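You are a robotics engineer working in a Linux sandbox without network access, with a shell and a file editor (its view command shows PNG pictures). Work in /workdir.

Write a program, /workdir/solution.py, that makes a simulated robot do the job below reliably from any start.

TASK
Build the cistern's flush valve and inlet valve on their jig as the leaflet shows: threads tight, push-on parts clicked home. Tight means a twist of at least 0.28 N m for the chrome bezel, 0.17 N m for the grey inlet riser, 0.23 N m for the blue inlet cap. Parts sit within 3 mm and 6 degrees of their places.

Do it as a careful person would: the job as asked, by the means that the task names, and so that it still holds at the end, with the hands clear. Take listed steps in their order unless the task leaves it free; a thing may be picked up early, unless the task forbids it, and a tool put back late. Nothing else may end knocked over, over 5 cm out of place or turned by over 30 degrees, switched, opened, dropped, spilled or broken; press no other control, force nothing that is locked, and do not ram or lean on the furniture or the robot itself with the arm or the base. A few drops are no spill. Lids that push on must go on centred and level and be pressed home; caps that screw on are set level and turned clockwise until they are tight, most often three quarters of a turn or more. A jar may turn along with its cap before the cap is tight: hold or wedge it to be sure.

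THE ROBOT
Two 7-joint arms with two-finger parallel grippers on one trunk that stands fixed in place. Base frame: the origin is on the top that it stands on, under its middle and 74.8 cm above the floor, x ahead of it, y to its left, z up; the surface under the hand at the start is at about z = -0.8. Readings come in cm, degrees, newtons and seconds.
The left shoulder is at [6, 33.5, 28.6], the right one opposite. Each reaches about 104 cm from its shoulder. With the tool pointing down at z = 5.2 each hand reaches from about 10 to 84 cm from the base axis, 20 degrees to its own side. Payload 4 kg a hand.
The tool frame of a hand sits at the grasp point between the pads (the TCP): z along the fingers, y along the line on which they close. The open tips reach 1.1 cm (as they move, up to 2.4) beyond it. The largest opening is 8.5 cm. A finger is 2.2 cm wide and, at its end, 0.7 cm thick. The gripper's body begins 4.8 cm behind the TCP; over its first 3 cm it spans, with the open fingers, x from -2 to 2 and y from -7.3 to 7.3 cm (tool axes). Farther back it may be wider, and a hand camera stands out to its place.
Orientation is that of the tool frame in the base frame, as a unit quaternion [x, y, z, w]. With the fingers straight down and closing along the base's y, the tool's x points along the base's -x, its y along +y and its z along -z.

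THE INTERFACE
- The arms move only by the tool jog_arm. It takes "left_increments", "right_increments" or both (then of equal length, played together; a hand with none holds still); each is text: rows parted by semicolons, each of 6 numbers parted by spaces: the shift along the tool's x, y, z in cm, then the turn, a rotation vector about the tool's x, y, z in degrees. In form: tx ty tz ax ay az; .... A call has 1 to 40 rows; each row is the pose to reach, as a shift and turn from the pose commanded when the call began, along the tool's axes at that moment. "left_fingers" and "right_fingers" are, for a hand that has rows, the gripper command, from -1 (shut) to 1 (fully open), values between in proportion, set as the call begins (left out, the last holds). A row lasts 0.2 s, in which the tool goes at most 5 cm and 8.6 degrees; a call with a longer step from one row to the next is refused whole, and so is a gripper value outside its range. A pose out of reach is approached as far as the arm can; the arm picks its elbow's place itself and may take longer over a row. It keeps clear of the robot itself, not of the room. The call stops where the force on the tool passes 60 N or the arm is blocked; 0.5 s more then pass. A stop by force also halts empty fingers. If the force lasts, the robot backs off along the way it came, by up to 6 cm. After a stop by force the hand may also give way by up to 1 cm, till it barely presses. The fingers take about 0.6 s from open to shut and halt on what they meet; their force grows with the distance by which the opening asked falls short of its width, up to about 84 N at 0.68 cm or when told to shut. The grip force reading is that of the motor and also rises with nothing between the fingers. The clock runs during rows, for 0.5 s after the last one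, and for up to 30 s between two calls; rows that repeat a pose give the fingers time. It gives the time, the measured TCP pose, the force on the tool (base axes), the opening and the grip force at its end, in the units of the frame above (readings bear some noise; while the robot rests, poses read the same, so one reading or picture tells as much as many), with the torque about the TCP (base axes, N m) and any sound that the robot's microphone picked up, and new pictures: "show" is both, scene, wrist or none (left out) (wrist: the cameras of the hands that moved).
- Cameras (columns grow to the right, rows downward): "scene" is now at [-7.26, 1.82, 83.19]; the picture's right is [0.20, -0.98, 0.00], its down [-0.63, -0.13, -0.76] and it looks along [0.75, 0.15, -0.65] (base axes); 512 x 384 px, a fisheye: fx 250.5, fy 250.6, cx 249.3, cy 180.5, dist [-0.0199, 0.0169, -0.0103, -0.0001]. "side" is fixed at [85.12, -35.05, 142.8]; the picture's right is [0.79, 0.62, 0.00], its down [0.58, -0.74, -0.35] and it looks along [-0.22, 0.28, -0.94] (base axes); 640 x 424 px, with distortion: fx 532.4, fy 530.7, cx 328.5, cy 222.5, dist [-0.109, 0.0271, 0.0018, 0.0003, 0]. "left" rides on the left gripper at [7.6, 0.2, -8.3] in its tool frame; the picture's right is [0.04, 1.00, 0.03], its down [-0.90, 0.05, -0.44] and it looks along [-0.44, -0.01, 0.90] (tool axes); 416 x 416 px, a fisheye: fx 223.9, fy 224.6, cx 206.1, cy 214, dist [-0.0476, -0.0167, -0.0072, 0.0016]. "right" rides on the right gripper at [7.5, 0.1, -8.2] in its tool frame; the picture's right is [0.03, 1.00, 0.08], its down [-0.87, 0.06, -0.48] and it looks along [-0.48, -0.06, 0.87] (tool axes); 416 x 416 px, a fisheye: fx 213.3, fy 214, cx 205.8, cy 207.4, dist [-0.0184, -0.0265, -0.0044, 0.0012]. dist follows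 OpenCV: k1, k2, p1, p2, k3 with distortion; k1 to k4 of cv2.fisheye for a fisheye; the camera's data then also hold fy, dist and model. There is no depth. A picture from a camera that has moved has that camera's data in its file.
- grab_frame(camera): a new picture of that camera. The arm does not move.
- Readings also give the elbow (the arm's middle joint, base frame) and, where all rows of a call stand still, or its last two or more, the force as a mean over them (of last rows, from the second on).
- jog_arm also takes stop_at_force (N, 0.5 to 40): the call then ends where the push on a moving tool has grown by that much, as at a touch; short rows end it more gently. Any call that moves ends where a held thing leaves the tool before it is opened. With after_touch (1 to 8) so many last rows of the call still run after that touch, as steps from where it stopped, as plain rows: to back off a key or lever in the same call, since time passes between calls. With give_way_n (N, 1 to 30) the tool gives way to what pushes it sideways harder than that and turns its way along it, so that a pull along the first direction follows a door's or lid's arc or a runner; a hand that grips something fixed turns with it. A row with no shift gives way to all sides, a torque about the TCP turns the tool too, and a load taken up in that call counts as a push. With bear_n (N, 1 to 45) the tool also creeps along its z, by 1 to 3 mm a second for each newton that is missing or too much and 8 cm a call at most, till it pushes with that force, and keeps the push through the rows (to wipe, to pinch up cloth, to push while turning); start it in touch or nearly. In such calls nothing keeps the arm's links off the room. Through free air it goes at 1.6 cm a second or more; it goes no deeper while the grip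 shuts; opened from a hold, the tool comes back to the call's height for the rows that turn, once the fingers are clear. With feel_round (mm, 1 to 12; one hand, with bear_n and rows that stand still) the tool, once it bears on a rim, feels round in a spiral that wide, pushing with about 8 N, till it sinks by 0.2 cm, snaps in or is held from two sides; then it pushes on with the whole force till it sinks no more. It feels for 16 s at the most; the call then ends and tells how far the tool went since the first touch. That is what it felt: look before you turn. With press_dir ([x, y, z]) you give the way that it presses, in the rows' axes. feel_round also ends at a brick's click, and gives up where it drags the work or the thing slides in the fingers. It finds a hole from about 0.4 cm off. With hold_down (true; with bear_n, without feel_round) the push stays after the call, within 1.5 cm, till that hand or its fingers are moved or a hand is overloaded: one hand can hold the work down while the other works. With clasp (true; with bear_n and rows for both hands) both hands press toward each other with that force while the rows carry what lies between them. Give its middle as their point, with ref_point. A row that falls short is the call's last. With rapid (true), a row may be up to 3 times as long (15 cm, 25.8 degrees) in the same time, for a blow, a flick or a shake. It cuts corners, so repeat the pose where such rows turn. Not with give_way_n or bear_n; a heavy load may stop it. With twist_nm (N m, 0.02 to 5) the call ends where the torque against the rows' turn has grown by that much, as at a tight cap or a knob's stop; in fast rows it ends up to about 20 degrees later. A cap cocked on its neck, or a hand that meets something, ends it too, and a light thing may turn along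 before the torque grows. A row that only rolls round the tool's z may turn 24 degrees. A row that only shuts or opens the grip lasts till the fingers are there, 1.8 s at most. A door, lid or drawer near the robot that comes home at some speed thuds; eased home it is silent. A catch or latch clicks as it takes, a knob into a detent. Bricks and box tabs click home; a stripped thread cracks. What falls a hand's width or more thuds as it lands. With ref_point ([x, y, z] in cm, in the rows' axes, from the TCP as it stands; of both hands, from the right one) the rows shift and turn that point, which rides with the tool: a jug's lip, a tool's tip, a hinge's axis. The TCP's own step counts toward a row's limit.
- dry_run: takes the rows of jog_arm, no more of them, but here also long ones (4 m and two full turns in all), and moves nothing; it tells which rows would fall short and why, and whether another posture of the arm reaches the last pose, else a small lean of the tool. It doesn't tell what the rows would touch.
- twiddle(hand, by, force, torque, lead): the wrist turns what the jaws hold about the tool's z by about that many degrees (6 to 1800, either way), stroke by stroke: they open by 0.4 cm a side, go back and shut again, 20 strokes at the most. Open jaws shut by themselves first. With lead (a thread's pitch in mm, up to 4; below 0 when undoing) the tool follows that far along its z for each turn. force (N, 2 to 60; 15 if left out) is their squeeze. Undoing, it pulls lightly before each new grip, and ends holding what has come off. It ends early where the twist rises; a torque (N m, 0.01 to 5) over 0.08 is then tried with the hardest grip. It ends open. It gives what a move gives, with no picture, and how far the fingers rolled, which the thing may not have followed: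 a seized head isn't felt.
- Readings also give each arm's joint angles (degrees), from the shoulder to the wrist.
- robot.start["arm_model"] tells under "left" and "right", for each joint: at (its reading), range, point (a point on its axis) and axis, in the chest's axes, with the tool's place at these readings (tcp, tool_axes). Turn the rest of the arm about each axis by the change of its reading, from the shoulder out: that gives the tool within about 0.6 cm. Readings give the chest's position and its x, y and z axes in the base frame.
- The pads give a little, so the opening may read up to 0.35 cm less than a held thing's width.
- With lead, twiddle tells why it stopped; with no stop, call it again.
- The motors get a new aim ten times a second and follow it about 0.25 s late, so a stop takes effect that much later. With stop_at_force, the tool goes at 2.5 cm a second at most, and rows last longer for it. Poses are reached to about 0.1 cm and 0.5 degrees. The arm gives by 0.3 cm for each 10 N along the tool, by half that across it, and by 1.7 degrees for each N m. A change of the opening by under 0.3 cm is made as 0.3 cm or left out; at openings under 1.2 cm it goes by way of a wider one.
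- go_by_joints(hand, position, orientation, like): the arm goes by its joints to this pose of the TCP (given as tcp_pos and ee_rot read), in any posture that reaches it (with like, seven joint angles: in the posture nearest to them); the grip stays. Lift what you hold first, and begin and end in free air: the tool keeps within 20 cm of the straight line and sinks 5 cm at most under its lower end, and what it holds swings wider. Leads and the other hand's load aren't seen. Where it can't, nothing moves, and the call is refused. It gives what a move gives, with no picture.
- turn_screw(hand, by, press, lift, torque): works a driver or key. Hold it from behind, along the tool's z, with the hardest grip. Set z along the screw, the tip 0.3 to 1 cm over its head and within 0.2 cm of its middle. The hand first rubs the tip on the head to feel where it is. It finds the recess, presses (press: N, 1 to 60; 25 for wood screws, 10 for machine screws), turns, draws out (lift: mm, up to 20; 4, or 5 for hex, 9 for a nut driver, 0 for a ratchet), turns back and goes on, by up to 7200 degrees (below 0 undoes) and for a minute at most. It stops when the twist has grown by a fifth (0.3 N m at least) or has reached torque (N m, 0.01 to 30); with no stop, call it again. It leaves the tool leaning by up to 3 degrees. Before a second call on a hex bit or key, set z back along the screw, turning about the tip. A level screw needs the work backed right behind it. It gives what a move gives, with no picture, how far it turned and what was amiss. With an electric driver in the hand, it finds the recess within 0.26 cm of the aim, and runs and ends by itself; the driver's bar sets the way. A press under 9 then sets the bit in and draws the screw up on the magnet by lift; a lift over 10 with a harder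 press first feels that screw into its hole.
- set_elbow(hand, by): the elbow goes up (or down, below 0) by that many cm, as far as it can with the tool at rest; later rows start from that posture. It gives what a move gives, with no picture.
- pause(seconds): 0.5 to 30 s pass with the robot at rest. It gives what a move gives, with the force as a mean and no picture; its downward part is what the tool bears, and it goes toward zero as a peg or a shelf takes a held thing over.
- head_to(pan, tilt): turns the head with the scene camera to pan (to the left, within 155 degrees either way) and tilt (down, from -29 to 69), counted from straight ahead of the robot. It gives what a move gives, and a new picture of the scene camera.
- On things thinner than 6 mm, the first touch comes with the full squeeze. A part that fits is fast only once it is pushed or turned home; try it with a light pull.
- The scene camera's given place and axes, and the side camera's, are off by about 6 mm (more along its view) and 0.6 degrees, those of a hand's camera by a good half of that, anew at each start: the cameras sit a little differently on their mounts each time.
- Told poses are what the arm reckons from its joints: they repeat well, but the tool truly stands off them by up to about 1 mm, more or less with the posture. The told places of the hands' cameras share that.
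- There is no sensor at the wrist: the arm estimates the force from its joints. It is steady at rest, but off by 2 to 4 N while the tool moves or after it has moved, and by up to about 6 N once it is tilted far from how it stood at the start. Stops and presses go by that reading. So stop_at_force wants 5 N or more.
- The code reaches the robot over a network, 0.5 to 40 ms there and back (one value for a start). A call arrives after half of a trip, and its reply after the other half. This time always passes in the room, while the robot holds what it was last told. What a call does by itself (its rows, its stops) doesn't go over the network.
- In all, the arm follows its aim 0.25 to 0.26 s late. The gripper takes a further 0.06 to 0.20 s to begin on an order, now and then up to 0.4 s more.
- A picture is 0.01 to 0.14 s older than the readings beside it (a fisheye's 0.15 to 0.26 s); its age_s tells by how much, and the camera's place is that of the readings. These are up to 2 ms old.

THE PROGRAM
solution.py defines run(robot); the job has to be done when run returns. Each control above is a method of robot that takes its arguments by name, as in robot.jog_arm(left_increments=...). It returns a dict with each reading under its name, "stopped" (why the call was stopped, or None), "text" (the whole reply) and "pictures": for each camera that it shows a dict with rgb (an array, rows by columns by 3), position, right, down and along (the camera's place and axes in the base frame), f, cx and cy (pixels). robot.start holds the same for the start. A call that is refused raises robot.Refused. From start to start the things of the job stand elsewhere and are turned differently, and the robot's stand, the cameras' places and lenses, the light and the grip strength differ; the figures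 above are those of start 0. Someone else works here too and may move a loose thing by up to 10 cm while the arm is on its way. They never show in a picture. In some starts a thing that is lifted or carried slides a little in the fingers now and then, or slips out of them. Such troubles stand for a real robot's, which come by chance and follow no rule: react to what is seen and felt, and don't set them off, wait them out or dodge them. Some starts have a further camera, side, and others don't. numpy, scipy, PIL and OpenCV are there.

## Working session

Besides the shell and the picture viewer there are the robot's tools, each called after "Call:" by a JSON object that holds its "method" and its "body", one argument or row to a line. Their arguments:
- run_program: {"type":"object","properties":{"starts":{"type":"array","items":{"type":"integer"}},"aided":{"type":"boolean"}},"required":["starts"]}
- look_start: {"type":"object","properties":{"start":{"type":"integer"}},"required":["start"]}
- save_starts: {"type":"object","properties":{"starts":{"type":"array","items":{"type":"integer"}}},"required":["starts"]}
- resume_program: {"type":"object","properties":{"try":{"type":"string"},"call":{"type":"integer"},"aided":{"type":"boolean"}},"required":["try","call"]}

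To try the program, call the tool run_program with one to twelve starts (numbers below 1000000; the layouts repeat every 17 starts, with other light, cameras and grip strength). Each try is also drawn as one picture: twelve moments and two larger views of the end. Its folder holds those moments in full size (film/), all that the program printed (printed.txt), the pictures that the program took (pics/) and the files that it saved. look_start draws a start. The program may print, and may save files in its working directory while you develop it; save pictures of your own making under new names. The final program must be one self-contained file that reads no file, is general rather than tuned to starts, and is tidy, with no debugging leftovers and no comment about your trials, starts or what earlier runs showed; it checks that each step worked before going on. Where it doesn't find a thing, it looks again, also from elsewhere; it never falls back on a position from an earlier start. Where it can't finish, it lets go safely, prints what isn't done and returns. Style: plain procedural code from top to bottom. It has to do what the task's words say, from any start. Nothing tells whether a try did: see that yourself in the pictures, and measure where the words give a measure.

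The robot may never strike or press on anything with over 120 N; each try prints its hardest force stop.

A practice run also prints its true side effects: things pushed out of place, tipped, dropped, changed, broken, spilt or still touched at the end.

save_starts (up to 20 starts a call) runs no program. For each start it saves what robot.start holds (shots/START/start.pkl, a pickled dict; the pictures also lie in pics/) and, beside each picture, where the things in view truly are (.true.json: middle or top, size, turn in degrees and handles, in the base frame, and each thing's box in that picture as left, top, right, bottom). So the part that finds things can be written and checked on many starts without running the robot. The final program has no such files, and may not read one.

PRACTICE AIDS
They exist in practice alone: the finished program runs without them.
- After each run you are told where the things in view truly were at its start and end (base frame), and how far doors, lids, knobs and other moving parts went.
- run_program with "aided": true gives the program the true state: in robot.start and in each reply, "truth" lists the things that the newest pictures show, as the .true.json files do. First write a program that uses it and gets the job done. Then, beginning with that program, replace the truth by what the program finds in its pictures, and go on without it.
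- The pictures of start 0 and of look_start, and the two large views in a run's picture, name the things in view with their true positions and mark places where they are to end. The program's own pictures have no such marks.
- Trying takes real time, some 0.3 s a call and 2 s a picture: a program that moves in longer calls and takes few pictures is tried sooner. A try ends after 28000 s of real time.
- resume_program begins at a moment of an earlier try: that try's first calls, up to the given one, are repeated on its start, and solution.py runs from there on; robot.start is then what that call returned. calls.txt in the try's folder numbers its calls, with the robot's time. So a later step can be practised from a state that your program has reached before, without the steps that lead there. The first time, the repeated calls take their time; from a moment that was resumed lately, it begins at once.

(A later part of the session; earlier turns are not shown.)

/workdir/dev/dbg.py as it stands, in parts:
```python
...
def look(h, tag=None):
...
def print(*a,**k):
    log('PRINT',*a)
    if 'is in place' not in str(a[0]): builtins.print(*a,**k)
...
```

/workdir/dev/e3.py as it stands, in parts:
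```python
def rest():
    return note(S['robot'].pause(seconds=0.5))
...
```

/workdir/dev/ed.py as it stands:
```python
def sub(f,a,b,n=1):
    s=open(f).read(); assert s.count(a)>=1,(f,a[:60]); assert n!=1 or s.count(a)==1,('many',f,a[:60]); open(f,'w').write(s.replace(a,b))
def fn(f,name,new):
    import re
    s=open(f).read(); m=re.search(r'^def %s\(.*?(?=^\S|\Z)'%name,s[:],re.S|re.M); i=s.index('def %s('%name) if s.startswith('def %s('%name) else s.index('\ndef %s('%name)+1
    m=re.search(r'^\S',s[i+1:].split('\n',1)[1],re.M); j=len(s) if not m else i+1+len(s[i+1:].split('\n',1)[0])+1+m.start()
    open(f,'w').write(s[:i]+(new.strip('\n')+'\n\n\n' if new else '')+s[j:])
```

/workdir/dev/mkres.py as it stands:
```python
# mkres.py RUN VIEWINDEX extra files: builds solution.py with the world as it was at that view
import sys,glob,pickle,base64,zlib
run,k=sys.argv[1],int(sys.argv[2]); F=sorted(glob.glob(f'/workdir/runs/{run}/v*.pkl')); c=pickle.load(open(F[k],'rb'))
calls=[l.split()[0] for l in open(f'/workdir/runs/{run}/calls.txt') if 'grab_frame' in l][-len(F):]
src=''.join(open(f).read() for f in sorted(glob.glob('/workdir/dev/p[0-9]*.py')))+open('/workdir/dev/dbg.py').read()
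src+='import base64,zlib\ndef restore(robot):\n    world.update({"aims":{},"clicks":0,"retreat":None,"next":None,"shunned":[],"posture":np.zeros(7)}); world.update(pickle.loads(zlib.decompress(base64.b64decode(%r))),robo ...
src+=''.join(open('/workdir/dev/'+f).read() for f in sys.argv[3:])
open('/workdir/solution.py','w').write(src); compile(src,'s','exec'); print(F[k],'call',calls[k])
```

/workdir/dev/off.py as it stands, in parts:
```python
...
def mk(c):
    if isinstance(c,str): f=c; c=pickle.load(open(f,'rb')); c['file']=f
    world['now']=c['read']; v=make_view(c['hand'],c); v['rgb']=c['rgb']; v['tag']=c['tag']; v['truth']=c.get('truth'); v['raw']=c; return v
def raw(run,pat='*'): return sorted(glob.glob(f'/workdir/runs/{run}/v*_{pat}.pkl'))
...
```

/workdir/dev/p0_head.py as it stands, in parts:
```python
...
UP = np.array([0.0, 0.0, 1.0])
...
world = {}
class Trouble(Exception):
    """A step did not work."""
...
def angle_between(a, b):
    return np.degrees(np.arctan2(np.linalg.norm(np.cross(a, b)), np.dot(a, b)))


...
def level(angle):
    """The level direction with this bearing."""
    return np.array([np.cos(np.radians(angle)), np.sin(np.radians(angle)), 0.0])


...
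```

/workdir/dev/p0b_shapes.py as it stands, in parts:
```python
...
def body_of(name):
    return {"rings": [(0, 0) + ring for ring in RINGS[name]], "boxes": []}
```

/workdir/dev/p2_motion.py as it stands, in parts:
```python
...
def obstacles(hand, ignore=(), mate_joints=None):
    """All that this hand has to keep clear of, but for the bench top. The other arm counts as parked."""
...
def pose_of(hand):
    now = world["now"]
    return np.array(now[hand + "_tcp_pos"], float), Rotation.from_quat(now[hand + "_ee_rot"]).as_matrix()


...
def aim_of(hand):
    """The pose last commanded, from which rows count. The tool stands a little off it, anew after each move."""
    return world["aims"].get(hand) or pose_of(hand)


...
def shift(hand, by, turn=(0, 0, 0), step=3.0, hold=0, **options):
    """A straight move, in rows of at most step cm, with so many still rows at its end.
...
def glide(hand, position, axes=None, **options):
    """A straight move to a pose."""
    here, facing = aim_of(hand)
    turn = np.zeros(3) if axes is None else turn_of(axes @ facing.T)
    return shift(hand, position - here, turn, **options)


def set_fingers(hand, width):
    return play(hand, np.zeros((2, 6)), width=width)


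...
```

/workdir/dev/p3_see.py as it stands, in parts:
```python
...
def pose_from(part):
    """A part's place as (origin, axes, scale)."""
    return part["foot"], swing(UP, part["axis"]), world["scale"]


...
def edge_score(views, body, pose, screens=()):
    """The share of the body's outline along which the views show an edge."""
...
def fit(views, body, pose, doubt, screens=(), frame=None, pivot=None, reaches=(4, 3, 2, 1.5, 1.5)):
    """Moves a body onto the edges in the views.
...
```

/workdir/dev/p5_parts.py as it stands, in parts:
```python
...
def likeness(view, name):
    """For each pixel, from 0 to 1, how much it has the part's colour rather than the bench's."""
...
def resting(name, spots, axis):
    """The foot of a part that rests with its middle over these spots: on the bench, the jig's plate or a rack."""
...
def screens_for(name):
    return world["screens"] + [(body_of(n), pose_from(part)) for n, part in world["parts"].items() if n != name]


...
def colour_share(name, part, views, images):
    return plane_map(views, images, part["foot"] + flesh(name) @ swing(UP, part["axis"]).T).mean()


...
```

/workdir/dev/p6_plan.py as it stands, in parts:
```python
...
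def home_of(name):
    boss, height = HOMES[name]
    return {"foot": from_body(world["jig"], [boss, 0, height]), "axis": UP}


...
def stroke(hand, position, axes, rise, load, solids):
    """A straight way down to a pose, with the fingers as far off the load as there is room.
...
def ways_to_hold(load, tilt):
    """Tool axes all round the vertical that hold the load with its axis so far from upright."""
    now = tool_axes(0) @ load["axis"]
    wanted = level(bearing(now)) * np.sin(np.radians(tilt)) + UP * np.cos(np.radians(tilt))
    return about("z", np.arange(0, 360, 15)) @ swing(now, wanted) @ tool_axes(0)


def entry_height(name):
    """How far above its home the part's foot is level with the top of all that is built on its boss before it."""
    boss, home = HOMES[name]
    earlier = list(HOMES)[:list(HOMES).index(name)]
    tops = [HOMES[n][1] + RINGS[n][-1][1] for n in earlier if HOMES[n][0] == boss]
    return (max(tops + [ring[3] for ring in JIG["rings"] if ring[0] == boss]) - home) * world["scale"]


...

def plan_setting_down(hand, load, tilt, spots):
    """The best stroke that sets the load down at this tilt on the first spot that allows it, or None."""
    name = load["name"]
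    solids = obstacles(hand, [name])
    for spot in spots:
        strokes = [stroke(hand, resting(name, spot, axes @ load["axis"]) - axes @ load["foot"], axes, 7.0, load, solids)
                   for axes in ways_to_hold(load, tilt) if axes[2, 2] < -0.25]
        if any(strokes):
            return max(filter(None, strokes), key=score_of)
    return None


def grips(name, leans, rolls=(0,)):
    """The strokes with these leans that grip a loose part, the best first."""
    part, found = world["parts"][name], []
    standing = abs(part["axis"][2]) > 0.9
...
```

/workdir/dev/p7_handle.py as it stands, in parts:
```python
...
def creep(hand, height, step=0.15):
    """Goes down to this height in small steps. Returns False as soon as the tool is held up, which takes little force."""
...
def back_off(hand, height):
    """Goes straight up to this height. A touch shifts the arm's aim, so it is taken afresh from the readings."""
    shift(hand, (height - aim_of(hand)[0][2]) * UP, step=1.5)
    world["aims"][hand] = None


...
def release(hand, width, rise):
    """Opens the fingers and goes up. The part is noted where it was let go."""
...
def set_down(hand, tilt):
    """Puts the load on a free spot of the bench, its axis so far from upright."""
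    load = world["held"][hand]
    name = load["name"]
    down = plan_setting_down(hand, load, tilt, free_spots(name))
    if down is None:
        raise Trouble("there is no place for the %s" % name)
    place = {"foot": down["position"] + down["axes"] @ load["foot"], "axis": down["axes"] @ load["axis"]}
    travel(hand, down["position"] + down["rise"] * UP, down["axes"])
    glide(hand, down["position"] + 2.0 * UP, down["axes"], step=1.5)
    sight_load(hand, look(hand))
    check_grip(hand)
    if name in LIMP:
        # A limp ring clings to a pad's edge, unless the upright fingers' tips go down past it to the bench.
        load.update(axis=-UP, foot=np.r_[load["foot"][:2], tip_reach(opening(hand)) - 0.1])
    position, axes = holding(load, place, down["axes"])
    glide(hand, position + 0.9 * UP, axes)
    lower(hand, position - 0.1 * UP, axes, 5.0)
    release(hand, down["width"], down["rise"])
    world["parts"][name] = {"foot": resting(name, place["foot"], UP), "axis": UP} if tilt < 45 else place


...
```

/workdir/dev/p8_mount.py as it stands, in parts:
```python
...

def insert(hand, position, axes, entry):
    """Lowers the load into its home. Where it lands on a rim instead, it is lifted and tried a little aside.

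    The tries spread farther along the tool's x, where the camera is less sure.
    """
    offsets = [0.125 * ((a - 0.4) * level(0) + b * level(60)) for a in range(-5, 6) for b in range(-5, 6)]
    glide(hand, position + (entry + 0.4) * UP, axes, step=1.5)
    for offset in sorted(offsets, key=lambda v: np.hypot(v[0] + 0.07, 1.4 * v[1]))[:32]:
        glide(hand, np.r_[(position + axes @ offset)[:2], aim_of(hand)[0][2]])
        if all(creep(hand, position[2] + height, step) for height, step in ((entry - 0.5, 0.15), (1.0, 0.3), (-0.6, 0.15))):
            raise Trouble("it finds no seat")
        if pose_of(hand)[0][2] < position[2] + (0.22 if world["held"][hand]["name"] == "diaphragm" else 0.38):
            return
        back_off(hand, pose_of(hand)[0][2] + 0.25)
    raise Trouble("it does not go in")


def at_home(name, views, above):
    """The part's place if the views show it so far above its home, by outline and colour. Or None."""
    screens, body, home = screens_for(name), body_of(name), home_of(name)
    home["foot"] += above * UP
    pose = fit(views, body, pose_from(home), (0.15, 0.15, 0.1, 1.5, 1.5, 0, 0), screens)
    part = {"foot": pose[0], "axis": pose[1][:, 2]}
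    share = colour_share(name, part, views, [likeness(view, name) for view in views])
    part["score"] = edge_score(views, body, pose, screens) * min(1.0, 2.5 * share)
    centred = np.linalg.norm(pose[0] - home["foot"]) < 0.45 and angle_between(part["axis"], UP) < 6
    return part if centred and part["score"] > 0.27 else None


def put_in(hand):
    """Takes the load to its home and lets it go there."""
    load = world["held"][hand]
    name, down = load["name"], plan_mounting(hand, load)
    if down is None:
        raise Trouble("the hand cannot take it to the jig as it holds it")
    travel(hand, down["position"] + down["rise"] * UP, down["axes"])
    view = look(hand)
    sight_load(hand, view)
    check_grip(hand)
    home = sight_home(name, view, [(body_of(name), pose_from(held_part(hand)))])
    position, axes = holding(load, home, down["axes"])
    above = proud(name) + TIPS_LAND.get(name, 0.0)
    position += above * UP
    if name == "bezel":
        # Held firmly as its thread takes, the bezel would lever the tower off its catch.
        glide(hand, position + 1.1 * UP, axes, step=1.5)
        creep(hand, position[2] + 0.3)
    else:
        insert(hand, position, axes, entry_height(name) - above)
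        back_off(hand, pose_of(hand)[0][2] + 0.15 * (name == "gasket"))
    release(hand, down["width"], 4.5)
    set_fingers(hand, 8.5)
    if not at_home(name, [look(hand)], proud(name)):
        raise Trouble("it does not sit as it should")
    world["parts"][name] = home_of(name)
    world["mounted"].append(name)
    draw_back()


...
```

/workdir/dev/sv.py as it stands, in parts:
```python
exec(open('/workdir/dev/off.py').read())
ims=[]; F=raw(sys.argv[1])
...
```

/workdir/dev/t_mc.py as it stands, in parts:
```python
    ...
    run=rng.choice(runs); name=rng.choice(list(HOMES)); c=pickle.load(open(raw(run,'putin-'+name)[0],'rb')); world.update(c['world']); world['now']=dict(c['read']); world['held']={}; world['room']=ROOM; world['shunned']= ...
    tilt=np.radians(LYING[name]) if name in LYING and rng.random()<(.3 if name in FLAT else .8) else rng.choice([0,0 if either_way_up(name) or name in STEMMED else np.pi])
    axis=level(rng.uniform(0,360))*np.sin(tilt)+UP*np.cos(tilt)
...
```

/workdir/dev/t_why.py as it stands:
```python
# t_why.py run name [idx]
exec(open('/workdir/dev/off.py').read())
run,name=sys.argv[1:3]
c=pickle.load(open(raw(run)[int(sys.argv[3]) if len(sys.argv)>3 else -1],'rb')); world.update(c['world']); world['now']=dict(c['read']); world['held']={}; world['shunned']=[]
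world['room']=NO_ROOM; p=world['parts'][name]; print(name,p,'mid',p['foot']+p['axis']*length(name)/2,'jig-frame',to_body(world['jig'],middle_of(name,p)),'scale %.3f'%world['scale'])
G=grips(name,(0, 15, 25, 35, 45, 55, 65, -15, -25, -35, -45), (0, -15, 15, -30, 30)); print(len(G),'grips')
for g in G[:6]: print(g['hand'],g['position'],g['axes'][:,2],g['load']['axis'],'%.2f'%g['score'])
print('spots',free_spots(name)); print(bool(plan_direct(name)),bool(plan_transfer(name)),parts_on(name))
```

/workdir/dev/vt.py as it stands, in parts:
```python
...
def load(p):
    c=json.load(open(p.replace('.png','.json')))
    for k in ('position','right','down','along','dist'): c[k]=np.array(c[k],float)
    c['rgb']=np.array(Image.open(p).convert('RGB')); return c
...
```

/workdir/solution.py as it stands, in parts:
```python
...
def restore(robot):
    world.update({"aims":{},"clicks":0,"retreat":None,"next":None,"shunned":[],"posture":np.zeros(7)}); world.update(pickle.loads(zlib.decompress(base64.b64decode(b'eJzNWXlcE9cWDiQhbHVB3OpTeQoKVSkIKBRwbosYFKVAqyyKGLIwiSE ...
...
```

Call:
{"method": "resume_program", "body": {
  "try": "033_start199",
  "call": 103,
  "aided": true
}}

```text
start 199: the program ran to its end; ended at 247 s after 16 calls; force stops 0; side effects: none; picture: runs/035_start199/film.png
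truly, at the start (base frame, cm): black base gasket middle [71.4, 30.7, -0.2]; red flush seal middle [98.7, 22.9, -0.2]; white overflow tube middle [52.6, 13.3, 4.3], turned -113.0 degrees; blue float middle [39.0, 9.7, 1.1], turned -65.0 degrees; green centre button middle [68.3, 4.4, 1.8], turned 21.0 degrees; black float cup middle [24.7, 4.1, 1.3], turned 148.0 degrees; yellow inlet filter middle [25.3, -3.4, 1.0], turned -122.0 degrees; orange diaphragm middle [19.5, 23.0, -0.2], turned -111.0 degrees; grey valve seat middle [59.4, 23.3, 1.5], turned -134.0 degrees; white valve tower middle [81.3, 16.2, 2.1], turned -134.0 degrees; chrome bezel middle [53.9, -4.0, 0.4], turned -52.0 degrees; teal ring button middle [84.2, 30.7, 0.1], turned -66.0 degrees; grey inlet riser middle [28.4, -10.4, 7.5], turned -167.0 degrees; blue inlet cap middle [51.3, 25.6, 1.0], turned 60.0 degrees; leaflet middle [60.4, -21.7, 12.4], turned -166.0 degrees
truly, at the end (base frame, cm): black base gasket middle [52.5, 5.6, 3.2]; red flush seal middle [98.7, 22.9, -0.2]; white overflow tube middle [52.6, 13.3, 4.3], turned -113.0 degrees; blue float middle [39.0, 9.7, 1.1], turned -65.0 degrees; green centre button middle [68.3, 4.4, 1.8], turned 21.0 degrees; black float cup middle [24.7, 4.1, 1.3], turned 148.0 degrees; yellow inlet filter middle [25.3, -3.4, 1.0], turned -122.0 degrees; orange diaphragm middle [19.5, 23.0, -0.2], turned -111.0 degrees; grey valve seat middle [59.4, 23.3, 1.5], turned -134.0 degrees; white valve tower middle [81.3, 16.2, 2.1], turned -134.0 degrees; chrome bezel middle [53.9, -4.0, 0.4], turned -52.0 degrees; teal ring button middle [84.2, 30.7, 0.1], turned -66.0 degrees; grey inlet riser middle [28.4, -10.4, 7.5], turned -167.0 degrees; blue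 inlet cap middle [51.3, 25.6, 1.0], turned 60.0 degrees; leaflet middle [60.4, -21.7, 12.4], turned -166.0 degrees
a 237.7 [51.82  5.59  5.49] 0.0 [0.9 0.1 0.5] [52.6, 4.9, 3.4] 4.1
b 241.9 [51.89  5.64  4.65] 0.19 [2.4 1.  2.7] [52.8, 5.2, 3.8] 4.8
c 244.8 [51.8   5.61  6.56] 0.19 [ 0.4 -0.4  1.2] [52.5, 5.6, 3.2] 3.8
d 246.6 [51.79  5.61  9.25] 0.19 [ 0.1 -0.1  0.4] [52.5, 5.6, 3.2] 3.8
```

```bash
cd /workdir/dev && export OMP_NUM_THREADS=1 OPENBLAS_NUM_THREADS=1; cat p3_see.py | sed -n 1,243p
```

```text
# ---------------------------------------------------------------- pictures

def project(view, points):
    """Pixels of base-frame points in a hand camera's fisheye picture."""
    local = (points - view["eye"]) @ view["axes"]
    out = np.hypot(local[..., 0], local[..., 1]) + 1e-9
    angle = np.arctan2(out, local[..., 2])
    k, square = view["dist"], angle * angle
    bent = angle * (1 + square * (k[0] + square * (k[1] + square * (k[2] + square * k[3]))))
    bent = np.where(angle > 1.25, 10.0, bent)
    return local[..., :2] * (bent / out)[..., None] * view["focal"] + view["centre"]


def sample(image, pixels):
    """Interpolated values at pixels of any array shape; zero outside the image."""
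    flat = pixels.reshape(-1, 2).astype(np.float32)
    grid = np.zeros((len(flat) // 256 + 1, 256, 2), np.float32)
    grid.reshape(-1, 2)[:len(flat)] = flat
    values = cv2.remap(image, grid, None, cv2.INTER_LINEAR)
    return values.reshape((-1,) + image.shape[2:])[:len(flat)].reshape(pixels.shape[:-1] + image.shape[2:])


def blur(image, sigma):
    return cv2.GaussianBlur(image, (0, 0), sigma)


def mount(view, error):
    """Sets a view's true place from the told one and the error of the camera's mount."""
    view["eye"] = view["told_eye"] + view["told_axes"] @ error[:3]
    view["axes"] = view["told_axes"] @ turned(error[3:6])


def mask_gripper(view):
    """Marks the pixels that show the room, not the own gripper or the lens's dark border."""
    rows, columns = np.indices(view["log"].shape[:2])
    free = (np.hypot(columns - view["centre"][0], rows - view["centre"][1]) < 1.04 * view["focal"][0]).astype(np.uint8)
    half, tip = view["width"] / 2, tip_reach(view["width"])
    pad = [(x, y, z) for x in (-1.15, 1.15) for y in (half, half + 1.1) for z in (tip, tip - 4)]
    joint = [(x, y, z) for x in (-2, 2) for y in (half - 0.1, half + 3.4) for z in (tip - 3.9, tip - 6)]
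    knuckle = [(x, y, -8.0) for x in (-2, 2) for y in (0.3, 4.0, 7.6)]
    palm = [(x, y, z) for x in (-3, 0, 3) for y in (0, 2, 4) for z in (-5.5, -9)]
    for corners, side in itertools.product((pad, joint + knuckle, palm), (-1, 1)):
        corners = np.array(corners) * [1, side, 1]
        between = (corners[:, None] + (corners - corners[:, None]) * np.linspace(0, 1, 9)[:, None, None, None])
        pixels = project(view, between.reshape(-1, 3) @ view["tool"].T + view["tcp"])
        pixels = pixels[np.abs(pixels - view["centre"]).max(axis=1) < 600]
        if len(pixels) > 2:
            cv2.fillConvexPoly(free, cv2.convexHull(np.round(pixels).astype(np.int32)), 0)
    view["free"] = cv2.erode(free, np.ones((3, 3), np.uint8), borderValue=0).astype(np.float32)


def make_view(hand, picture):
    """A picture with its camera, in log colours, and the direction of the edge at each pixel."""
    log = np.log(picture["rgb"].astype(np.float32) + 12.0)
    smooth = blur(log, 0.7)
    dx, dy = cv2.Sobel(smooth, cv2.CV_32F, 1, 0) / 8, cv2.Sobel(smooth, cv2.CV_32F, 0, 1) / 8
    xx, yy, xy = (dx * dx).mean(axis=2), (dy * dy).mean(axis=2), (dx * dy).mean(axis=2)
    floor = 0.02 ** 2 + (1.2 * np.exp(-smooth.mean(axis=2))) ** 2
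    tcp, tool = pose_of(hand)
    view = {"hand": hand, "tcp": tcp, "tool": tool, "width": opening(hand), "log": log,
            "tone": blur(picture["rgb"].astype(np.float32), 0.6),
            "edge": np.dstack([xx - yy, 2 * xy]) / (xx + yy + floor)[..., None],
            "told_eye": np.array(picture["position"], float),
            "told_axes": np.column_stack([picture["right"], picture["down"], picture["along"]]),
            "focal": np.array([picture["f"], picture["fy"]]),
            "centre": np.array([picture["cx"], picture["cy"]]), "dist": picture["dist"]}
    mount(view, world["mounts"][hand])
    mask_gripper(view)
    return view


def look(hand):
    """A picture from this hand's camera, once the arm has come to rest."""
    wait()
    return make_view(hand, world["robot"].grab_frame(camera=hand)["pictures"][hand])


# ---------------------------------------------------------------- fitting shapes to edges

def hidden(body, points, eye):
    """Which points the body hides from the eye; all in the body's frame."""
    ray = eye - points
    ray = np.where(np.abs(ray) < 1e-9, 1e-9, ray)
    result = np.zeros(len(points), bool)
    skin = 0.025

    def span(axis, low, high):
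        a, b = (low - points[:, axis]) / ray[:, axis], (high - points[:, axis]) / ray[:, axis]
        return np.minimum(a, b), np.maximum(a, b)

    for x, y, low, high, inner, outer in body["rings"]:
        enter, leave = span(2, low + skin, high - skin)
        flat = points[:, :2] - (x, y)
        a, b, c = (ray[:, :2] ** 2).sum(axis=1), (flat * ray[:, :2]).sum(axis=1), (flat ** 2).sum(axis=1)
        root = np.sqrt(np.maximum(b * b - a * (c - (outer - skin) ** 2), 0))
        enter = np.maximum(np.maximum(enter, (-b - root) / a), 0)
        leave = np.minimum(np.minimum(leave, (-b + root) / a), 1)
        farthest = np.maximum(c + enter * (2 * b + enter * a), c + leave * (2 * b + leave * a))
        result |= (enter < leave) & (farthest > (inner + skin) ** 2)
    for x, y, low, high, half_x, half_y in body["boxes"]:
        spans = np.array([span(0, x - half_x + skin, x + half_x - skin), span(1, y - half_y + skin, y + half_y - skin),
                          span(2, low + skin, high - skin)])
        result |= np.maximum(spans[:, 0].max(axis=0), 0) < np.minimum(spans[:, 1].min(axis=0), 1)
    return result


def outline(body, eye, spacing):
    """Points on the edges and contours that the eye sees of a body, and their directions."""
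    points, tangents = [], []

    def line(start, end):
        count = int(np.ceil(np.linalg.norm(np.subtract(end, start)) / spacing))
        points.append(np.linspace(start, end, 2 * count + 1)[1::2])
        tangents.append(np.tile(unit(np.subtract(end, start)), (count, 1)))

    # The thinnest rings stand for bevels, which have no outer edge where they meet the next ring.
    circles = [(x, y, z, r) for x, y, low, high, inner, outer in body["rings"] for z in (low, high)
               for r in (inner, outer) if r > 0 and (high - low > 0.25 or (z, r) != (low or high, outer))]
    for x, y, z, r in circles:
        if circles.count((x, y, z, r)) == 1:
            t = np.linspace(0, 2 * np.pi, max(8, int(2 * np.pi * r / spacing)), endpoint=False)
            points.append(np.c_[x + r * np.cos(t), y + r * np.sin(t), np.full(len(t), z)])
            tangents.append(np.c_[-np.sin(t), np.cos(t), np.zeros(len(t))])
    for x, y, low, high, _, outer in body["rings"]:
        away = eye[:2] - (x, y)
        if np.linalg.norm(away) > 1.3 * outer:
            for side in (-1, 1):
                touch = (x, y, 0) + outer * level(bearing(away) + side * np.degrees(np.arccos(outer / np.linalg.norm(away))))
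                line(touch + low * UP, touch + high * UP)
    for x, y, low, high, half_x, half_y in body["boxes"]:
        corners = [(x + a * half_x, y + b * half_y) for a, b in ((-1, -1), (1, -1), (1, 1), (-1, 1))]
        for i in range(4):
            line(corners[i - 1] + (high,), corners[i] + (high,))
            if high - low > 0.5:
                line(corners[i - 1] + (low,), corners[i] + (low,))
                line(corners[i] + (low,), corners[i] + (high,))
    points, tangents = np.vstack(points), np.vstack(tangents)
    seen = ~hidden(body, points, eye)
    return points[seen], tangents[seen]


def pose_from(part):
    """A part's place as (origin, axes, scale)."""
    return part["foot"], swing(UP, part["axis"]), world["scale"]


def to_body(pose, points):
    return (points - pose[0]) @ pose[1] / pose[2]


def from_body(pose, points):
    return pose[0] + pose[2] * np.asarray(points, float) @ pose[1].T


def in_sight(view, points, screens):
    """Which points neither the gripper nor any of the screens, pairs of body and pose, hides."""
    seen = sample(view["free"], project(view, points)) > 0.99
    for body, pose in screens:
        seen &= ~hidden(body, to_body(pose, points), to_body(pose, view["eye"]))
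    return seen


def seen_edges(view, body, pose, screens=(), pixels_apart=3.0):
    """The body's edge points in sight, their pixels, and their normals in the picture."""
    eye = to_body(pose, view["eye"])
    points, tangents = outline(body, eye, pixels_apart * np.linalg.norm(eye) / view["focal"][0])
    points, tangents = from_body(pose, points), tangents @ pose[1].T
    seen = in_sight(view, points, screens)
    points, tangents = points[seen], tangents[seen]
    pixels = project(view, points)
    along = unit(project(view, points + 0.01 * tangents) - pixels)
    return points, pixels, along[:, ::-1] * [-1, 1]


def edge_match(view, pixels, normals):
    """From -1 to 1 for each pixel: how clearly an edge with this normal passes there."""
    doubled = np.c_[normals[:, 0] ** 2 - normals[:, 1] ** 2, 2 * normals[:, 0] * normals[:, 1]]
    return (sample(view["edge"], pixels) * doubled).sum(axis=-1)


def nearest_edges(view, pixels, normals, reach):
    """How far along each normal the likeliest edge lies, and how far it can be trusted."""
    offsets = np.arange(-reach - 1.0, reach + 1.01, 0.5)
    spots = pixels[:, None] + offsets[:, None] * normals[:, None]
    along = (normals[:, ::-1] * [-1, 1])[:, None]
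    profile = np.mean([sample(view["tone"], spots + s * along) for s in (-1, 0, 1)], axis=0)
    slope = np.linalg.norm(profile[:, 2:] - profile[:, :-2], axis=2)
    offsets = offsets[1:-1]
    peak = np.zeros_like(slope, bool)
    peak[:, 1:-1] = (slope[:, 1:-1] >= slope[:, :-2]) & (slope[:, 1:-1] > slope[:, 2:])
    peak &= sample(view["free"], spots[:, 1:-1]) > 0.99
    clear = slope / (slope + 6.0 + 0.06 * profile[:, 1:-1].mean(axis=2))
    best = np.clip(np.argmax(peak * clear * np.exp(-0.5 * (offsets / reach) ** 2), axis=1), 1, len(offsets) - 2)
    row = np.arange(len(pixels))
    before, at, after = slope[row, best - 1], slope[row, best], slope[row, best + 1]
    fine = 0.25 * (before - after) / np.minimum(before - 2 * at + after, -1e-6)
    return offsets[best] + np.clip(fine, -0.25, 0.25), peak[row, best] * clear[row, best] ** 2


def edge_score(views, body, pose, screens=()):
    """The share of the body's outline along which the views show an edge."""
    matches = []
    for view in views:
        _, pixels, normals = seen_edges(view, body, pose, screens)
        miss, trust = nearest_edges(view, pixels, normals, 2.0)
        matches.append(np.maximum(edge_match(view, pixels, normals), 0) * (trust > 0) * np.exp(-(miss / 1.6) ** 4))
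    matches = np.concatenate(matches)
    return matches.sum() / (len(matches) + 5)


def fit(views, body, pose, doubt, screens=(), frame=None, pivot=None, reaches=(4, 3, 2, 1.5, 1.5)):
    """Moves a body onto the edges in the views.

    doubt holds seven standard deviations of the first guess: the shift and the turn about
    the pivot, both along the frame's axes, and the share by which its size may be off.
    """
    frame = np.eye(3) if frame is None else frame
    pivot = pose[0] if pivot is None else pivot
    doubt = np.array(doubt, float)
    change, now = np.zeros(7), pose
    for reach in reaches:
        slopes, misses, trusts = [], [], []
        for view in views:
            points, pixels, normals = seen_edges(view, body, now, screens)
            miss, trust = nearest_edges(view, pixels, normals, reach)
            pull = np.stack([((project(view, points + 0.01 * e) - pixels) * normals).sum(axis=1) / 0.01
                             for e in np.eye(3)], axis=1)
            arm = points - pivot - frame @ change[:3]
            slopes.append(np.c_[pull @ frame, np.radians(np.cross(arm, pull) @ frame), (pull * arm).sum(axis=1)])
            misses.append(miss)
            trusts.append(trust)
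        slopes, misses, trusts = np.vstack(slopes), np.concatenate(misses), np.concatenate(trusts)
        misses, slopes = misses + slopes @ change, slopes * doubt
        guess = change / np.maximum(doubt, 1e-12)
        for width in (0.6 * reach, 0.4 * reach, 0.3 * reach):
            weight = trusts / (1 + ((misses - slopes @ guess) / width) ** 2) ** 2 / (0.5 * reach) ** 2
            guess = np.linalg.solve((slopes.T * weight) @ slopes + np.eye(7), (slopes.T * weight) @ misses)
        change = guess * doubt
        turn, size = turned(frame @ change[3:6]), 1 + change[6]
        now = (pivot + frame @ change[:3] + size * turn @ (pose[0] - pivot), turn @ pose[1], pose[2] * size)
    return now
```

```bash
cd /workdir/dev && export OMP_NUM_THREADS=1 OPENBLAS_NUM_THREADS=1; cat > t_g.py <<'E'
exec(open('/workdir/dev/off.py').read())
def ah(name,views,above=0):
    screens, body, home = screens_for(name), body_of(name), home_of(name)
    home['foot']+=above*UP
    pose = fit(views, body, pose_from(home), (0.15, 0.15, 0.1, 1.5, 1.5, 0, 0), screens)
    part = {"foot": pose[0], "axis": pose[1][:, 2]}
    share = colour_share(name, part, views, [likeness(view, name) for view in views])
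    return 'e%.2f s%.2f d%.2f a%.1f'%(edge_score(views, body, pose, screens),share,np.linalg.norm(pose[0] - home["foot"]),angle_between(part["axis"], UP))
for run in sorted(os.path.basename(r) for r in glob.glob('/workdir/runs/03[23]_start*')):
    F=raw(run,'putin-gasket')
    if not F: continue
    c=pickle.load(open(F[1],'rb')); world.update(c['world']); v=mk(c)
    t=ah('gasket',[v])
    V=[mk(f) for f in raw(run,'closeups-')]; V=sorted(V,key=lambda v:np.linalg.norm(v['eye']-home_of('gasket')['foot']))[:3]
    print(run,'true',t,'| empty3',ah('gasket',V),'| empty1',ah('gasket',V[:1]))
for run,k in (('034_start199',3),('035_start199',3)):
    c=pickle.load(open(raw(run)[k],'rb')); world.update(c['world']); print(run,ah('gasket',[mk(c)]))
E
python3 t_g.py
```

```text
032_start170 true e0.70 s0.99 d0.18 a1.2 | empty3 e0.31 s0.31 d0.10 a0.4 | empty1 e0.49 s0.28 d0.09 a0.3
032_start173 true e0.63 s0.99 d0.11 a0.4 | empty3 e0.36 s0.08 d0.13 a0.5 | empty1 e0.50 s0.05 d0.12 a0.2
032_start176 true e0.73 s0.97 d0.18 a0.7 | empty3 e0.42 s0.07 d0.12 a0.6 | empty1 e0.53 s0.10 d0.11 a0.0
032_start178 true e0.70 s0.99 d0.07 a0.5 | empty3 e0.42 s0.17 d0.15 a0.2 | empty1 e0.52 s0.08 d0.17 a0.2
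032_start179 true e0.71 s0.98 d0.10 a1.1 | empty3 e0.40 s0.14 d0.11 a0.8 | empty1 e0.50 s0.07 d0.07 a0.1
032_start180 true e0.71 s0.99 d0.08 a0.8 | empty3 e0.38 s0.16 d0.14 a0.6 | empty1 e0.53 s0.05 d0.15 a0.2
032_start181 true e0.64 s0.97 d0.17 a0.7 | empty3 e0.39 s0.10 d0.09 a0.2 | empty1 e0.52 s0.07 d0.13 a0.2
032_start182 true e0.73 s0.99 d0.10 a0.7 | empty3 e0.40 s0.09 d0.14 a0.1 | empty1 e0.54 s0.03 d0.14 a0.2
032_start183 true e0.57 s0.99 d0.01 a0.8 | empty3 e0.34 s0.14 d0.11 a0.3 | empty1 e0.49 s0.01 d0.10 a0.1
032_start185 true e0.70 s0.99 d0.08 a0.7 | empty3 e0.37 s0.07 d0.13 a0.5 | empty1 e0.51 s0.01 d0.13 a0.4
032_start186 true e0.68 s0.99 d0.10 a1.1 | empty3 e0.36 s0.18 d0.18 a0.2 | empty1 e0.60 s0.19 d0.18 a0.2
033_start187 true e0.71 s0.99 d0.19 a0.5 | empty3 e0.34 s0.03 d0.14 a0.4 | empty1 e0.47 s0.01 d0.15 a0.3
033_start188 true e0.61 s0.99 d0.17 a0.5 | empty3 e0.40 s0.22 d0.08 a0.1 | empty1 e0.49 s0.04 d0.10 a0.4
033_start189 true e0.66 s0.99 d0.12 a0.7 | empty3 e0.40 s0.03 d0.09 a0.2 | empty1 e0.53 s0.02 d0.13 a0.1
033_start191 true e0.69 s0.99 d0.18 a0.6 | empty3 e0.45 s0.16 d0.13 a0.4 | empty1 e0.56 s0.21 d0.08 a0.1
033_start192 true e0.68 s0.98 d0.14 a0.8 | empty3 e0.42 s0.31 d0.14 a0.8 | empty1 e0.52 s0.30 d0.09 a0.3
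033_start193 true e0.63 s0.99 d0.17 a1.5 | empty3 e0.39 s0.18 d0.14 a0.3 | empty1 e0.52 s0.22 d0.13 a0.3
033_start194 true e0.66 s0.99 d0.16 a0.7 | empty3 e0.38 s0.31 d0.10 a0.3 | empty1 e0.46 s0.11 d0.13 a0.1
033_start197 true e0.70 s0.98 d0.11 a0.8 | empty3 e0.36 s0.05 d0.13 a0.1 | empty1 e0.50 s0.02 d0.10 a0.0
033_start199 true e0.34 s0.22 d0.17 a0.5 | empty3 e0.38 s0.05 d0.10 a0.3 | empty1 e0.53 s0.02 d0.10 a0.2
033_start200 true e0.66 s0.99 d0.12 a0.6 | empty3 e0.44 s0.24 d0.08 a0.4 | empty1 e0.59 s0.17 d0.08 a0.1
033_start201 true e0.65 s0.99 d0.17 a1.5 | empty3 e0.43 s0.19 d0.11 a0.1 | empty1 e0.44 s0.09 d0.11 a0.1
033_start202 true e0.65 s0.99 d0.18 a0.2 | empty3 e0.36 s0.02 d0.16 a0.3 | empty1 e0.47 s0.00 d0.15 a0.2
034_start199 e0.27 s0.36 d0.15 a0.3
035_start199 e0.44 s0.65 d0.13 a0.3
```

```bash
cd /workdir/dev && cat p4_room.py
```

```text
# ---------------------------------------------------------------- the bench and what is fixed on it

def plane_grid(middle, half, cell, height):
    steps = np.arange(-half, half + cell / 2, cell, dtype=np.float32)
    x, y = np.meshgrid(middle[0] + steps, middle[1] + steps)
    return np.dstack([x, y, np.full_like(x, height)])


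def plane_map(views, images, grid):
    """The mean at each point of what the views' images hold there."""
    total, count = 0.0, 0.01
    for view, image in zip(views, images):
        pixels = project(view, grid)
        seen = sample(view["free"], pixels)
        total, count = total + seen * sample(image, pixels), count + seen
    return total / count


def peaks(score, apart, count):
    """Rows and columns of the highest local maxima."""
    rows, columns = np.nonzero((score == ndimage.maximum_filter(score, 2 * apart + 1)) & (score > 0))
    best = np.argsort(-score[rows, columns])[:count]
    return list(zip(rows[best], columns[best]))


def tint(log):
    """Brightness, red over green and green over blue."""
    return log @ np.array([[1 / 3, 1, 0], [1 / 3, -1, 1], [1 / 3, 0, -1]], np.float32)


def measure_wood(views):
    """The bench's colour as one camera sees it."""
    grid = plane_grid((38, 0), 24, 1.0, world["bench"])
    colours = [sample(view["log"], project(view, grid))[in_sight(view, grid, ())] for view in views]
    return np.median(np.vstack(colours), axis=0)


def bare_wood(view):
    off = tint(blur(view["log"], 0.8) - world["wood"][view["hand"]])
    return view["free"] * (np.hypot(off[..., 1], off[..., 2]) < 0.16) * (np.abs(off[..., 0]) < 0.4)


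def find_jig(views):
    """The dark plate with the two bosses: its pose and how well it matches."""
    grid = plane_grid((45, 0), 50, 0.5, world["bench"] + 0.8)
    darkness = [np.clip((world["wood"][v["hand"]][0] - v["log"][..., 0]) / 0.6, 0, 1) for v in views]
    dark = plane_map(views, darkness, grid)
    patch, yaws, scores = plane_grid((0, 0), 14, 0.5, 0), np.arange(0, 180, 7.5), []
    for yaw in yaws:
        beyond = (np.abs(patch @ about("z", yaw))[..., :2] - JIG["boxes"][0][4:]).max(axis=2)
        inside, rim = beyond < -0.3, (beyond > 0) & (beyond < 2.5)
        scores.append(cv2.filter2D(dark, -1, inside / inside.sum() - rim / rim.sum()))
    scores, poses = np.array(scores), []
    for (row, column), flip in itertools.product(peaks(scores.max(axis=0), 12, 3), (0, 180)):
        yaw = yaws[np.argmax(scores[:, row, column])] + flip
        pose = (grid[row, column] - 0.8 * UP, about("z", yaw), world["scale"])
        poses.append(fit(views, JIG, pose, (1, 1, 0.5, 0, 0, 5, 0.03), reaches=(5, 4, 3, 3)))
    return max(poses, key=lambda pose: boss_match(views, pose))


def boss_match(views, pose):
    """How well the jig's outline matches, each view being allowed its own small shift."""
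    near = sorted(views, key=lambda v: -len(seen_edges(v, JIG, pose)[0]))[:3]
    return np.mean([edge_score([v], JIG, fit([v], JIG, pose, (0.4, 0.4, 0.4, 0, 0, 1, 0))) for v in near])


def find_leaflet(views, jig):
    """The sheet that leans behind the jig: where paper lies within its border and wood without."""
    def border(inset):
        points = [(x, inset, 0) for x in np.linspace(-19, 19, 8)]
        return points + [(side * (21 - inset), y, 0) for side in (-1, 1) for y in (2, 6, 10, 14)]

    points = np.array(border(1.0) + border(-1.0)) @ about("x", 60).T
    origins = jig[0] + np.array(list(itertools.product(range(-18, 19), range(11, 28), [0.2]))) @ jig[1].T
    paper = [np.clip((world["wood"][v["hand"]] - v["log"]) @ np.float32([1, 0, -1]) / 0.3, 0, 1) for v in views]
    best_score, best = -np.inf, None
    for yaw, size in itertools.product(range(-15, 16, 3), (0.92, 0.98, 1.04, 1.1)):
        axes = jig[1] @ about("z", yaw)
        found = plane_map(views, paper, origins[:, None] + size * points @ axes.T)
        scores = found[:, :16].mean(axis=1) - found[:, 16:].mean(axis=1)
        if scores.max() > best_score:
            best_score, best = scores.max(), (origins[np.argmax(scores)], axes @ about("x", 60), size)
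    return fit(views, SHEET, best, (1, 1, 0.1, 1, 1, 2, 0.03), reaches=(5, 4, 3, 2))


def find_rack(views, jig, side):
    """The rack that is screwed down beside the jig on this side."""
    guess = (jig[0] + jig[1] @ [25.0 * side, 10.5, 0], jig[1], jig[2])
    return fit(views, RACK, guess, (0.3, 0.3, 0, 0, 0, 0.5, 0))


def solids_of(body, pose):
    solids = [drum(from_body(pose, [x, y, low]), from_body(pose, [x, y, high]), outer * pose[2])
              for x, y, low, high, _, outer in body["rings"]]
    for x, y, low, high, half_x, half_y in body["boxes"]:
        half = np.array([half_x, half_y, (high - low) / 2]) * pose[2]
        solids.append(block(from_body(pose, [x, y, (low + high) / 2]), pose[1], half))
    return solids


def map_room(views, jig):
    """Notes all that stays where it is. The jig stands square in the middle of the bench."""
    sheet, racks = find_leaflet(views, jig), [find_rack(views, jig, side) for side in (-1, 1)]
    world.update(jig=jig, racks=racks, scale=jig[2])
    world["screens"] = [(JIG, jig), (SHEET, sheet)] + [(RACK, rack) for rack in racks]
    solids = [solid for body, pose in world["screens"] for solid in solids_of(body, pose)]
    solids += [block(pose[0], pose[1], np.array([half, 1.1, 0.5]) * pose[2])
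               for pose, half in zip([jig] + racks, (11.4, 8.7, 8.7))]
    stand = (sheet[0], about("z", bearing(sheet[1][:, 0])), sheet[2])
    solids += [block(from_body(stand, [0, 20 - half, 0]), stand[1], np.array([21, half, high]) * sheet[2])
               for half, high in ((8, 6), (5, 16), (2.5, 26))]
    solids += [block(jig[0] + jig[1] @ middle, jig[1], half) for middle, half in
               (([0, 52, 0], [99, 10, 200]), ([75, 0, 0], [10, 99, 200]), ([-80, 0, 0], [10, 99, 30]))]
    world["fixtures"] = solids


def grain_on_bench(view, grid, cell):
    """The wood's grain laid on the bench plane, and where it is usable."""
    grey, wood = view["log"].mean(axis=2), view["wood"]
    rays = grid - view["eye"].astype(np.float32)
    distance = np.linalg.norm(rays, axis=2)
    spread = 0.4 * cell * view["focal"][0] / np.median(distance)
    if spread > 0.6:
        grey = blur(grey * wood, spread) / (blur(wood, spread) + 1e-6)
    pixels = project(view, grid)
    usable = (sample(wood, pixels) > 0.99).astype(np.float32)
    grey = sample(grey, pixels) * usable
    fine, coarse = (blur(grey, s) / (blur(usable, s) + 1e-6) for s in (1.0, 3.0))
    sharp = distance ** 2 / -rays[..., 2] / view["focal"][0] < 3 * cell
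    return fine - coarse, cv2.erode(usable, np.ones((3, 3), np.uint8)) * sharp


def pad_offset(view):
    """How far from their true place the open fingers seem to be, along the camera's axes."""
    view = dict(view, free=np.ones_like(view["free"]))
    poses = [(view["tcp"] + view["tool"] @ [x, 0, z], view["tool"][:, [1, 2, 0]], 1.0)
             for x in (-0.1, 0, 0.1) for z in (-0.3, -0.15, 0, 0.15)]
    pose = max(poses, key=lambda pose: edge_score([view], PADS, pose))
    pose = fit([view], PADS, pose, (0.2, 0.2, 0.2, 0, 0, 0, 0), reaches=(4, 3, 2, 2))
    return (pose[0] - view["tcp"]) @ view["told_axes"]


def calibrate(views, middle):
    """The error of one camera's mount, and the bench's height.

    They are those at which the views agree on the wood's grain and show the fingers where they are.
    """
    expected = np.r_[np.zeros(6), world["bench"]]
    doubt = np.array([0.3, 0.3, 0.4, 0.35, 0.35, 0.35, 1.0])
    guess = expected.copy()
    for view in views:
        view["wood"] = cv2.erode(bare_wood(view), np.ones((7, 7), np.uint8))
    for step, cell in enumerate([0.8] * 6 + [0.4] * 6 + [0.2] * 9 + [0.1] * 4):
        grid = plane_grid(middle, min(30, 200 * cell), cell, guess[6])
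        for view in views:
            mount(view, guess)
        if step in (16, 19, 22):
            expected[:3], doubt[:3] = guess[:3] - np.median([pad_offset(v) for v in views], axis=0), 0.003
        prior = np.diag(doubt ** -2)
        grain, weight = np.array([grain_on_bench(view, grid, cell) for view in views]).swapaxes(0, 1)
        weight *= weight.sum(axis=0) >= 2
        mean = (grain * weight).sum(axis=0) / (weight.sum(axis=0) + 1e-6)
        noise = 1.5 * np.median(np.abs(grain - mean)[weight > 0])
        weight /= 1 + ((grain - mean) / (2.5 * noise)) ** 2
        share = weight / (weight.sum(axis=0) + 1e-6)
        mean = (grain * share).sum(axis=0)
        rise_y, rise_x = np.gradient(mean, cell)
        slopes = np.zeros(grain.shape + (7,), np.float32)
        for view, slope in zip(views, slopes):
            rays = grid - view["eye"]
            pull = np.dstack([rise_x, rise_y, -(rise_x * rays[..., 0] + rise_y * rays[..., 1]) / rays[..., 2]])
            slope[:] = np.dstack([-pull @ view["axes"], -np.radians(np.cross(rays, pull) @ view["axes"]), pull[..., 2]])
        slopes -= (slopes * share[..., None]).sum(axis=0)
        used = weight > 0
        weighted = slopes[used].T * (weight[used] / (12 * noise ** 2)).astype(float)
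        guess -= 1.3 * np.linalg.solve(weighted @ slopes[used] + prior,
                                       weighted @ (grain - mean)[used] + prior @ (guess - expected))
    for view in views:
        mount(view, guess)
    return guess[:6], guess[6]


def overview(hand, turn=0):
    """Pictures of the whole bench from high above."""
    side, views = (1 if hand == "left" else -1), []
    for x, y, heading, lean in ((32, 20, 70, 25), (50, 10, 0, 35), (50, 0, -70, 30), (26, 10, -150, 20)):
        travel(hand, np.array([x, side * y, 34.0]), tool_axes(side * (heading + turn), lean))
        views.append(look(hand))
    return views


def close_ups(hand, spot, sides, nearest):
    """Pictures of a spot from those sides that the hand can get to, as near as there is room."""
    outward, views = bearing(spot - world["arms"][hand]["shoulder"]), []
    for heading, wished in sides:
        for lean, farther in itertools.product((wished, 0, 35, 50), (0, 3, 6, 10, 14)):
            axes = tool_axes(outward + heading, lean)
            position = spot - (nearest + farther) * axes[:, 2]
            posture = inverse(hand, position, axes)
            if posture is not None and arm_gaps(hand, posture, obstacles(hand)).min() > 1.2:
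                try:
                    travel(hand, position, axes)
                except Trouble:
                    continue
                views.append(look(hand))
                break
    return views


def survey():
    """Looks the bench over, calibrates both hand cameras on it and maps it. Returns the pictures."""
    world["fixtures"] = [block([60, 0, 0], np.eye(3), [42, 70, 29.5])]
    for hand in HANDS:
        glide(hand, np.r_[pose_of(hand)[0][:2], 40.0])
    views = {hand: overview(hand) for hand in HANDS}
    world["wood"] = {hand: measure_wood(views[hand]) for hand in HANDS}
    jig = find_jig(views["left"] + views["right"])
    map_room(views["left"] + views["right"], jig)
    world["fixtures"] += [block([45, 0, 0], np.eye(3), [60, 70, 10.5])]
    world["fixtures"] += [block(rack[0], rack[1], [6, 2, 16]) for rack in world["racks"]]
    heights = []
    for hand in reversed(HANDS):
        views[hand] += close_ups(hand, jig[0], ((-135, 20), (-45, 0), (45, 20), (135, 0)), 14)
        for end in (-45, 45):
            spot = jig[0] + jig[1] @ [end, -5, 0]
            if spot[0] > 20:
                views[hand] += close_ups(hand, spot, [(0, 35)], 26)
        world["mounts"][hand], height = calibrate(views[hand], jig[0])
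        heights.append(height)
    world["bench"] = np.mean(heights)
    views = views["left"] + views["right"]
    jig = fit(views, JIG, (np.r_[jig[0][:2], world["bench"]], jig[1], jig[2]),
              (0.5, 0.5, 0, 0, 0, 2, 0.02), reaches=(6, 4, 3, 2, 1.5, 1.5))
    if edge_score(views, JIG, jig) < 0.3:
        raise Trouble("the jig was not found")
    map_room(views, jig)
    return views
```

```bash
cd /workdir/dev && export OMP_NUM_THREADS=1 OPENBLAS_NUM_THREADS=1; python3 - <<'E'
from ed import *
fn('p6_plan.py','plan_setting_down','''
def plan_setting_down(hand, load, tilt, spots):
    """The best stroke that sets the load down at this tilt on the first spot that allows it, or None.

    If the pads stand out below a lying load, it is let go just above the bench.
    """
    name = load["name"]
    solids = obstacles(hand, [name])
    for above, spot in itertools.product([0.0] + [0.7] * (tilt > 45), spots):
        strokes = [stroke(hand, resting(name, spot, axes @ load["axis"]) - axes @ load["foot"] + above * UP,
                          axes, 7.0, load, solids) for axes in ways_to_hold(load, tilt) if axes[2, 2] < -0.25]
        if any(strokes):
            return dict(max(filter(None, strokes), key=score_of), spot=spot)
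    return None
''')
sub('p7_handle.py','''    place = {"foot": down["position"] + down["axes"] @ load["foot"], "axis": down["axes"] @ load["axis"]}
''','''    axis = down["axes"] @ load["axis"]
    place = {"foot": resting(name, down["spot"], axis), "axis": axis}
''')
fn('p8_mount.py','insert','''
def insert(hand, position, axes, entry):
    """Lowers the load into its home. Where it lands on a rim instead, it is lifted and tried a little aside.

    The tries spread farther along the tool's x, where the camera is less sure.
    The squeezed diaphragm may bind halfway down its short pin; that will do, for the cap takes it the rest.
    """
    offsets = [0.125 * ((a - 0.4) * level(0) + b * level(60)) for a in range(-5, 6) for b in range(-5, 6)]
    offsets.sort(key=lambda offset: np.hypot(offset[0] + 0.07, 1.4 * offset[1]))
    stages = ((entry - 0.5, 0.15), (1.0, 0.3), (-0.6, 0.15))
    glide(hand, position + (entry + 0.4) * UP, axes, step=1.5)
    for count, offset in enumerate(offsets[:32]):
        glide(hand, np.r_[(position + axes @ offset)[:2], aim_of(hand)[0][2]])
        if all(creep(hand, position[2] + height, step) for height, step in stages):
            raise Trouble("it finds no seat")
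        slack = min(0.22 + 0.015 * count, 0.38) if world["held"][hand]["name"] == "diaphragm" else 0.38
        if pose_of(hand)[0][2] < position[2] + slack:
            return
        back_off(hand, pose_of(hand)[0][2] + 0.25)
    raise Trouble("it does not go in")
''')
fn('p8_mount.py','at_home','''
def at_home(name, views, above):
    """The part's place if the views show it so far above its home, by outline and colour. Or None.

    The bare boss has much the gasket's outline, so the gasket has to show its colour all round.
    """
    screens, body, home = screens_for(name), body_of(name), home_of(name)
    home["foot"] += above * UP
    pose = fit(views, body, pose_from(home), (0.15, 0.15, 0.1, 1.5, 1.5, 0, 0), screens)
    part = {"foot": pose[0], "axis": pose[1][:, 2]}
    shown = colour_share(name, part, views, [view["free"] for view in views])
    share = colour_share(name, part, views, [likeness(view, name) for view in views]) / max(shown, 0.3)
    part["score"] = edge_score(views, body, pose, screens) * (share > 0.8 if name == "gasket" else min(1, 2.5 * share))
    centred = np.linalg.norm(pose[0] - home["foot"]) < 0.45 and angle_between(part["axis"], UP) < 6
    return part if centred and part["score"] > 0.27 else None


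def settle_gasket(hand, rim):
    """Helps a gasket home that clings to a finger or lies askew. At rim, the finger tips touch the boss.

    The shut fingers are dipped into the boss, which strips the gasket off, and spread above it, which centres it.
    """
    above = aim_of(hand)[0]
    for _ in range(3):
        if at_home("gasket", [look(hand)], 0.0):
            return
        set_fingers(hand, 0.2)
        glide(hand, rim + 1.0 * UP, step=1.5)
        creep(hand, rim[2] - 0.9, 0.3)
        glide(hand, rim + 0.2 * UP)
        for width in (2.6 * world["scale"], 1.3):
            set_fingers(hand, width)
        glide(hand, above, step=1.5)
''')
sub('p8_mount.py','''        insert(hand, position, axes, entry_height(name) - above)
        back_off(hand, pose_of(hand)[0][2] + 0.15 * (name == "gasket"))
    release(hand, down["width"], 4.5)
''','''        insert(hand, position, axes, entry_height(name) - above)
        position = pose_of(hand)[0]
        back_off(hand, position[2] + 0.15 * (name == "gasket"))
    release(hand, down["width"], 4.5)
    if name == "gasket":
        settle_gasket(hand, position)
''')
E
cat > r1.py <<'E'
def run(robot):
    restore(robot); h='left'; world['held']={}; world['parts']['gasket']=home_of('gasket')
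    p,R=pose_of(h); world['aims'][h]=None
    shift(h,4.4*UP,step=1.5)
    settle_gasket(h,np.array([51.83,5.59,5.32]))
    set_fingers(h,8.5); builtins.print(at_home('gasket',[look(h)],0))
E
sed -i "s/0 if either_way_up(name) or name in STEMMED else/0 if either_way_up(name) or name in ('tube','riser','filter') else/" t_mc.py
python3 t_why.py 033_start187 button 60 | tail -1; python3 mkres.py 033_start199 20 r1.py
```

```text
False True []
/workdir/runs/033_start199/v020_putin-gasket.pkl call 95
```

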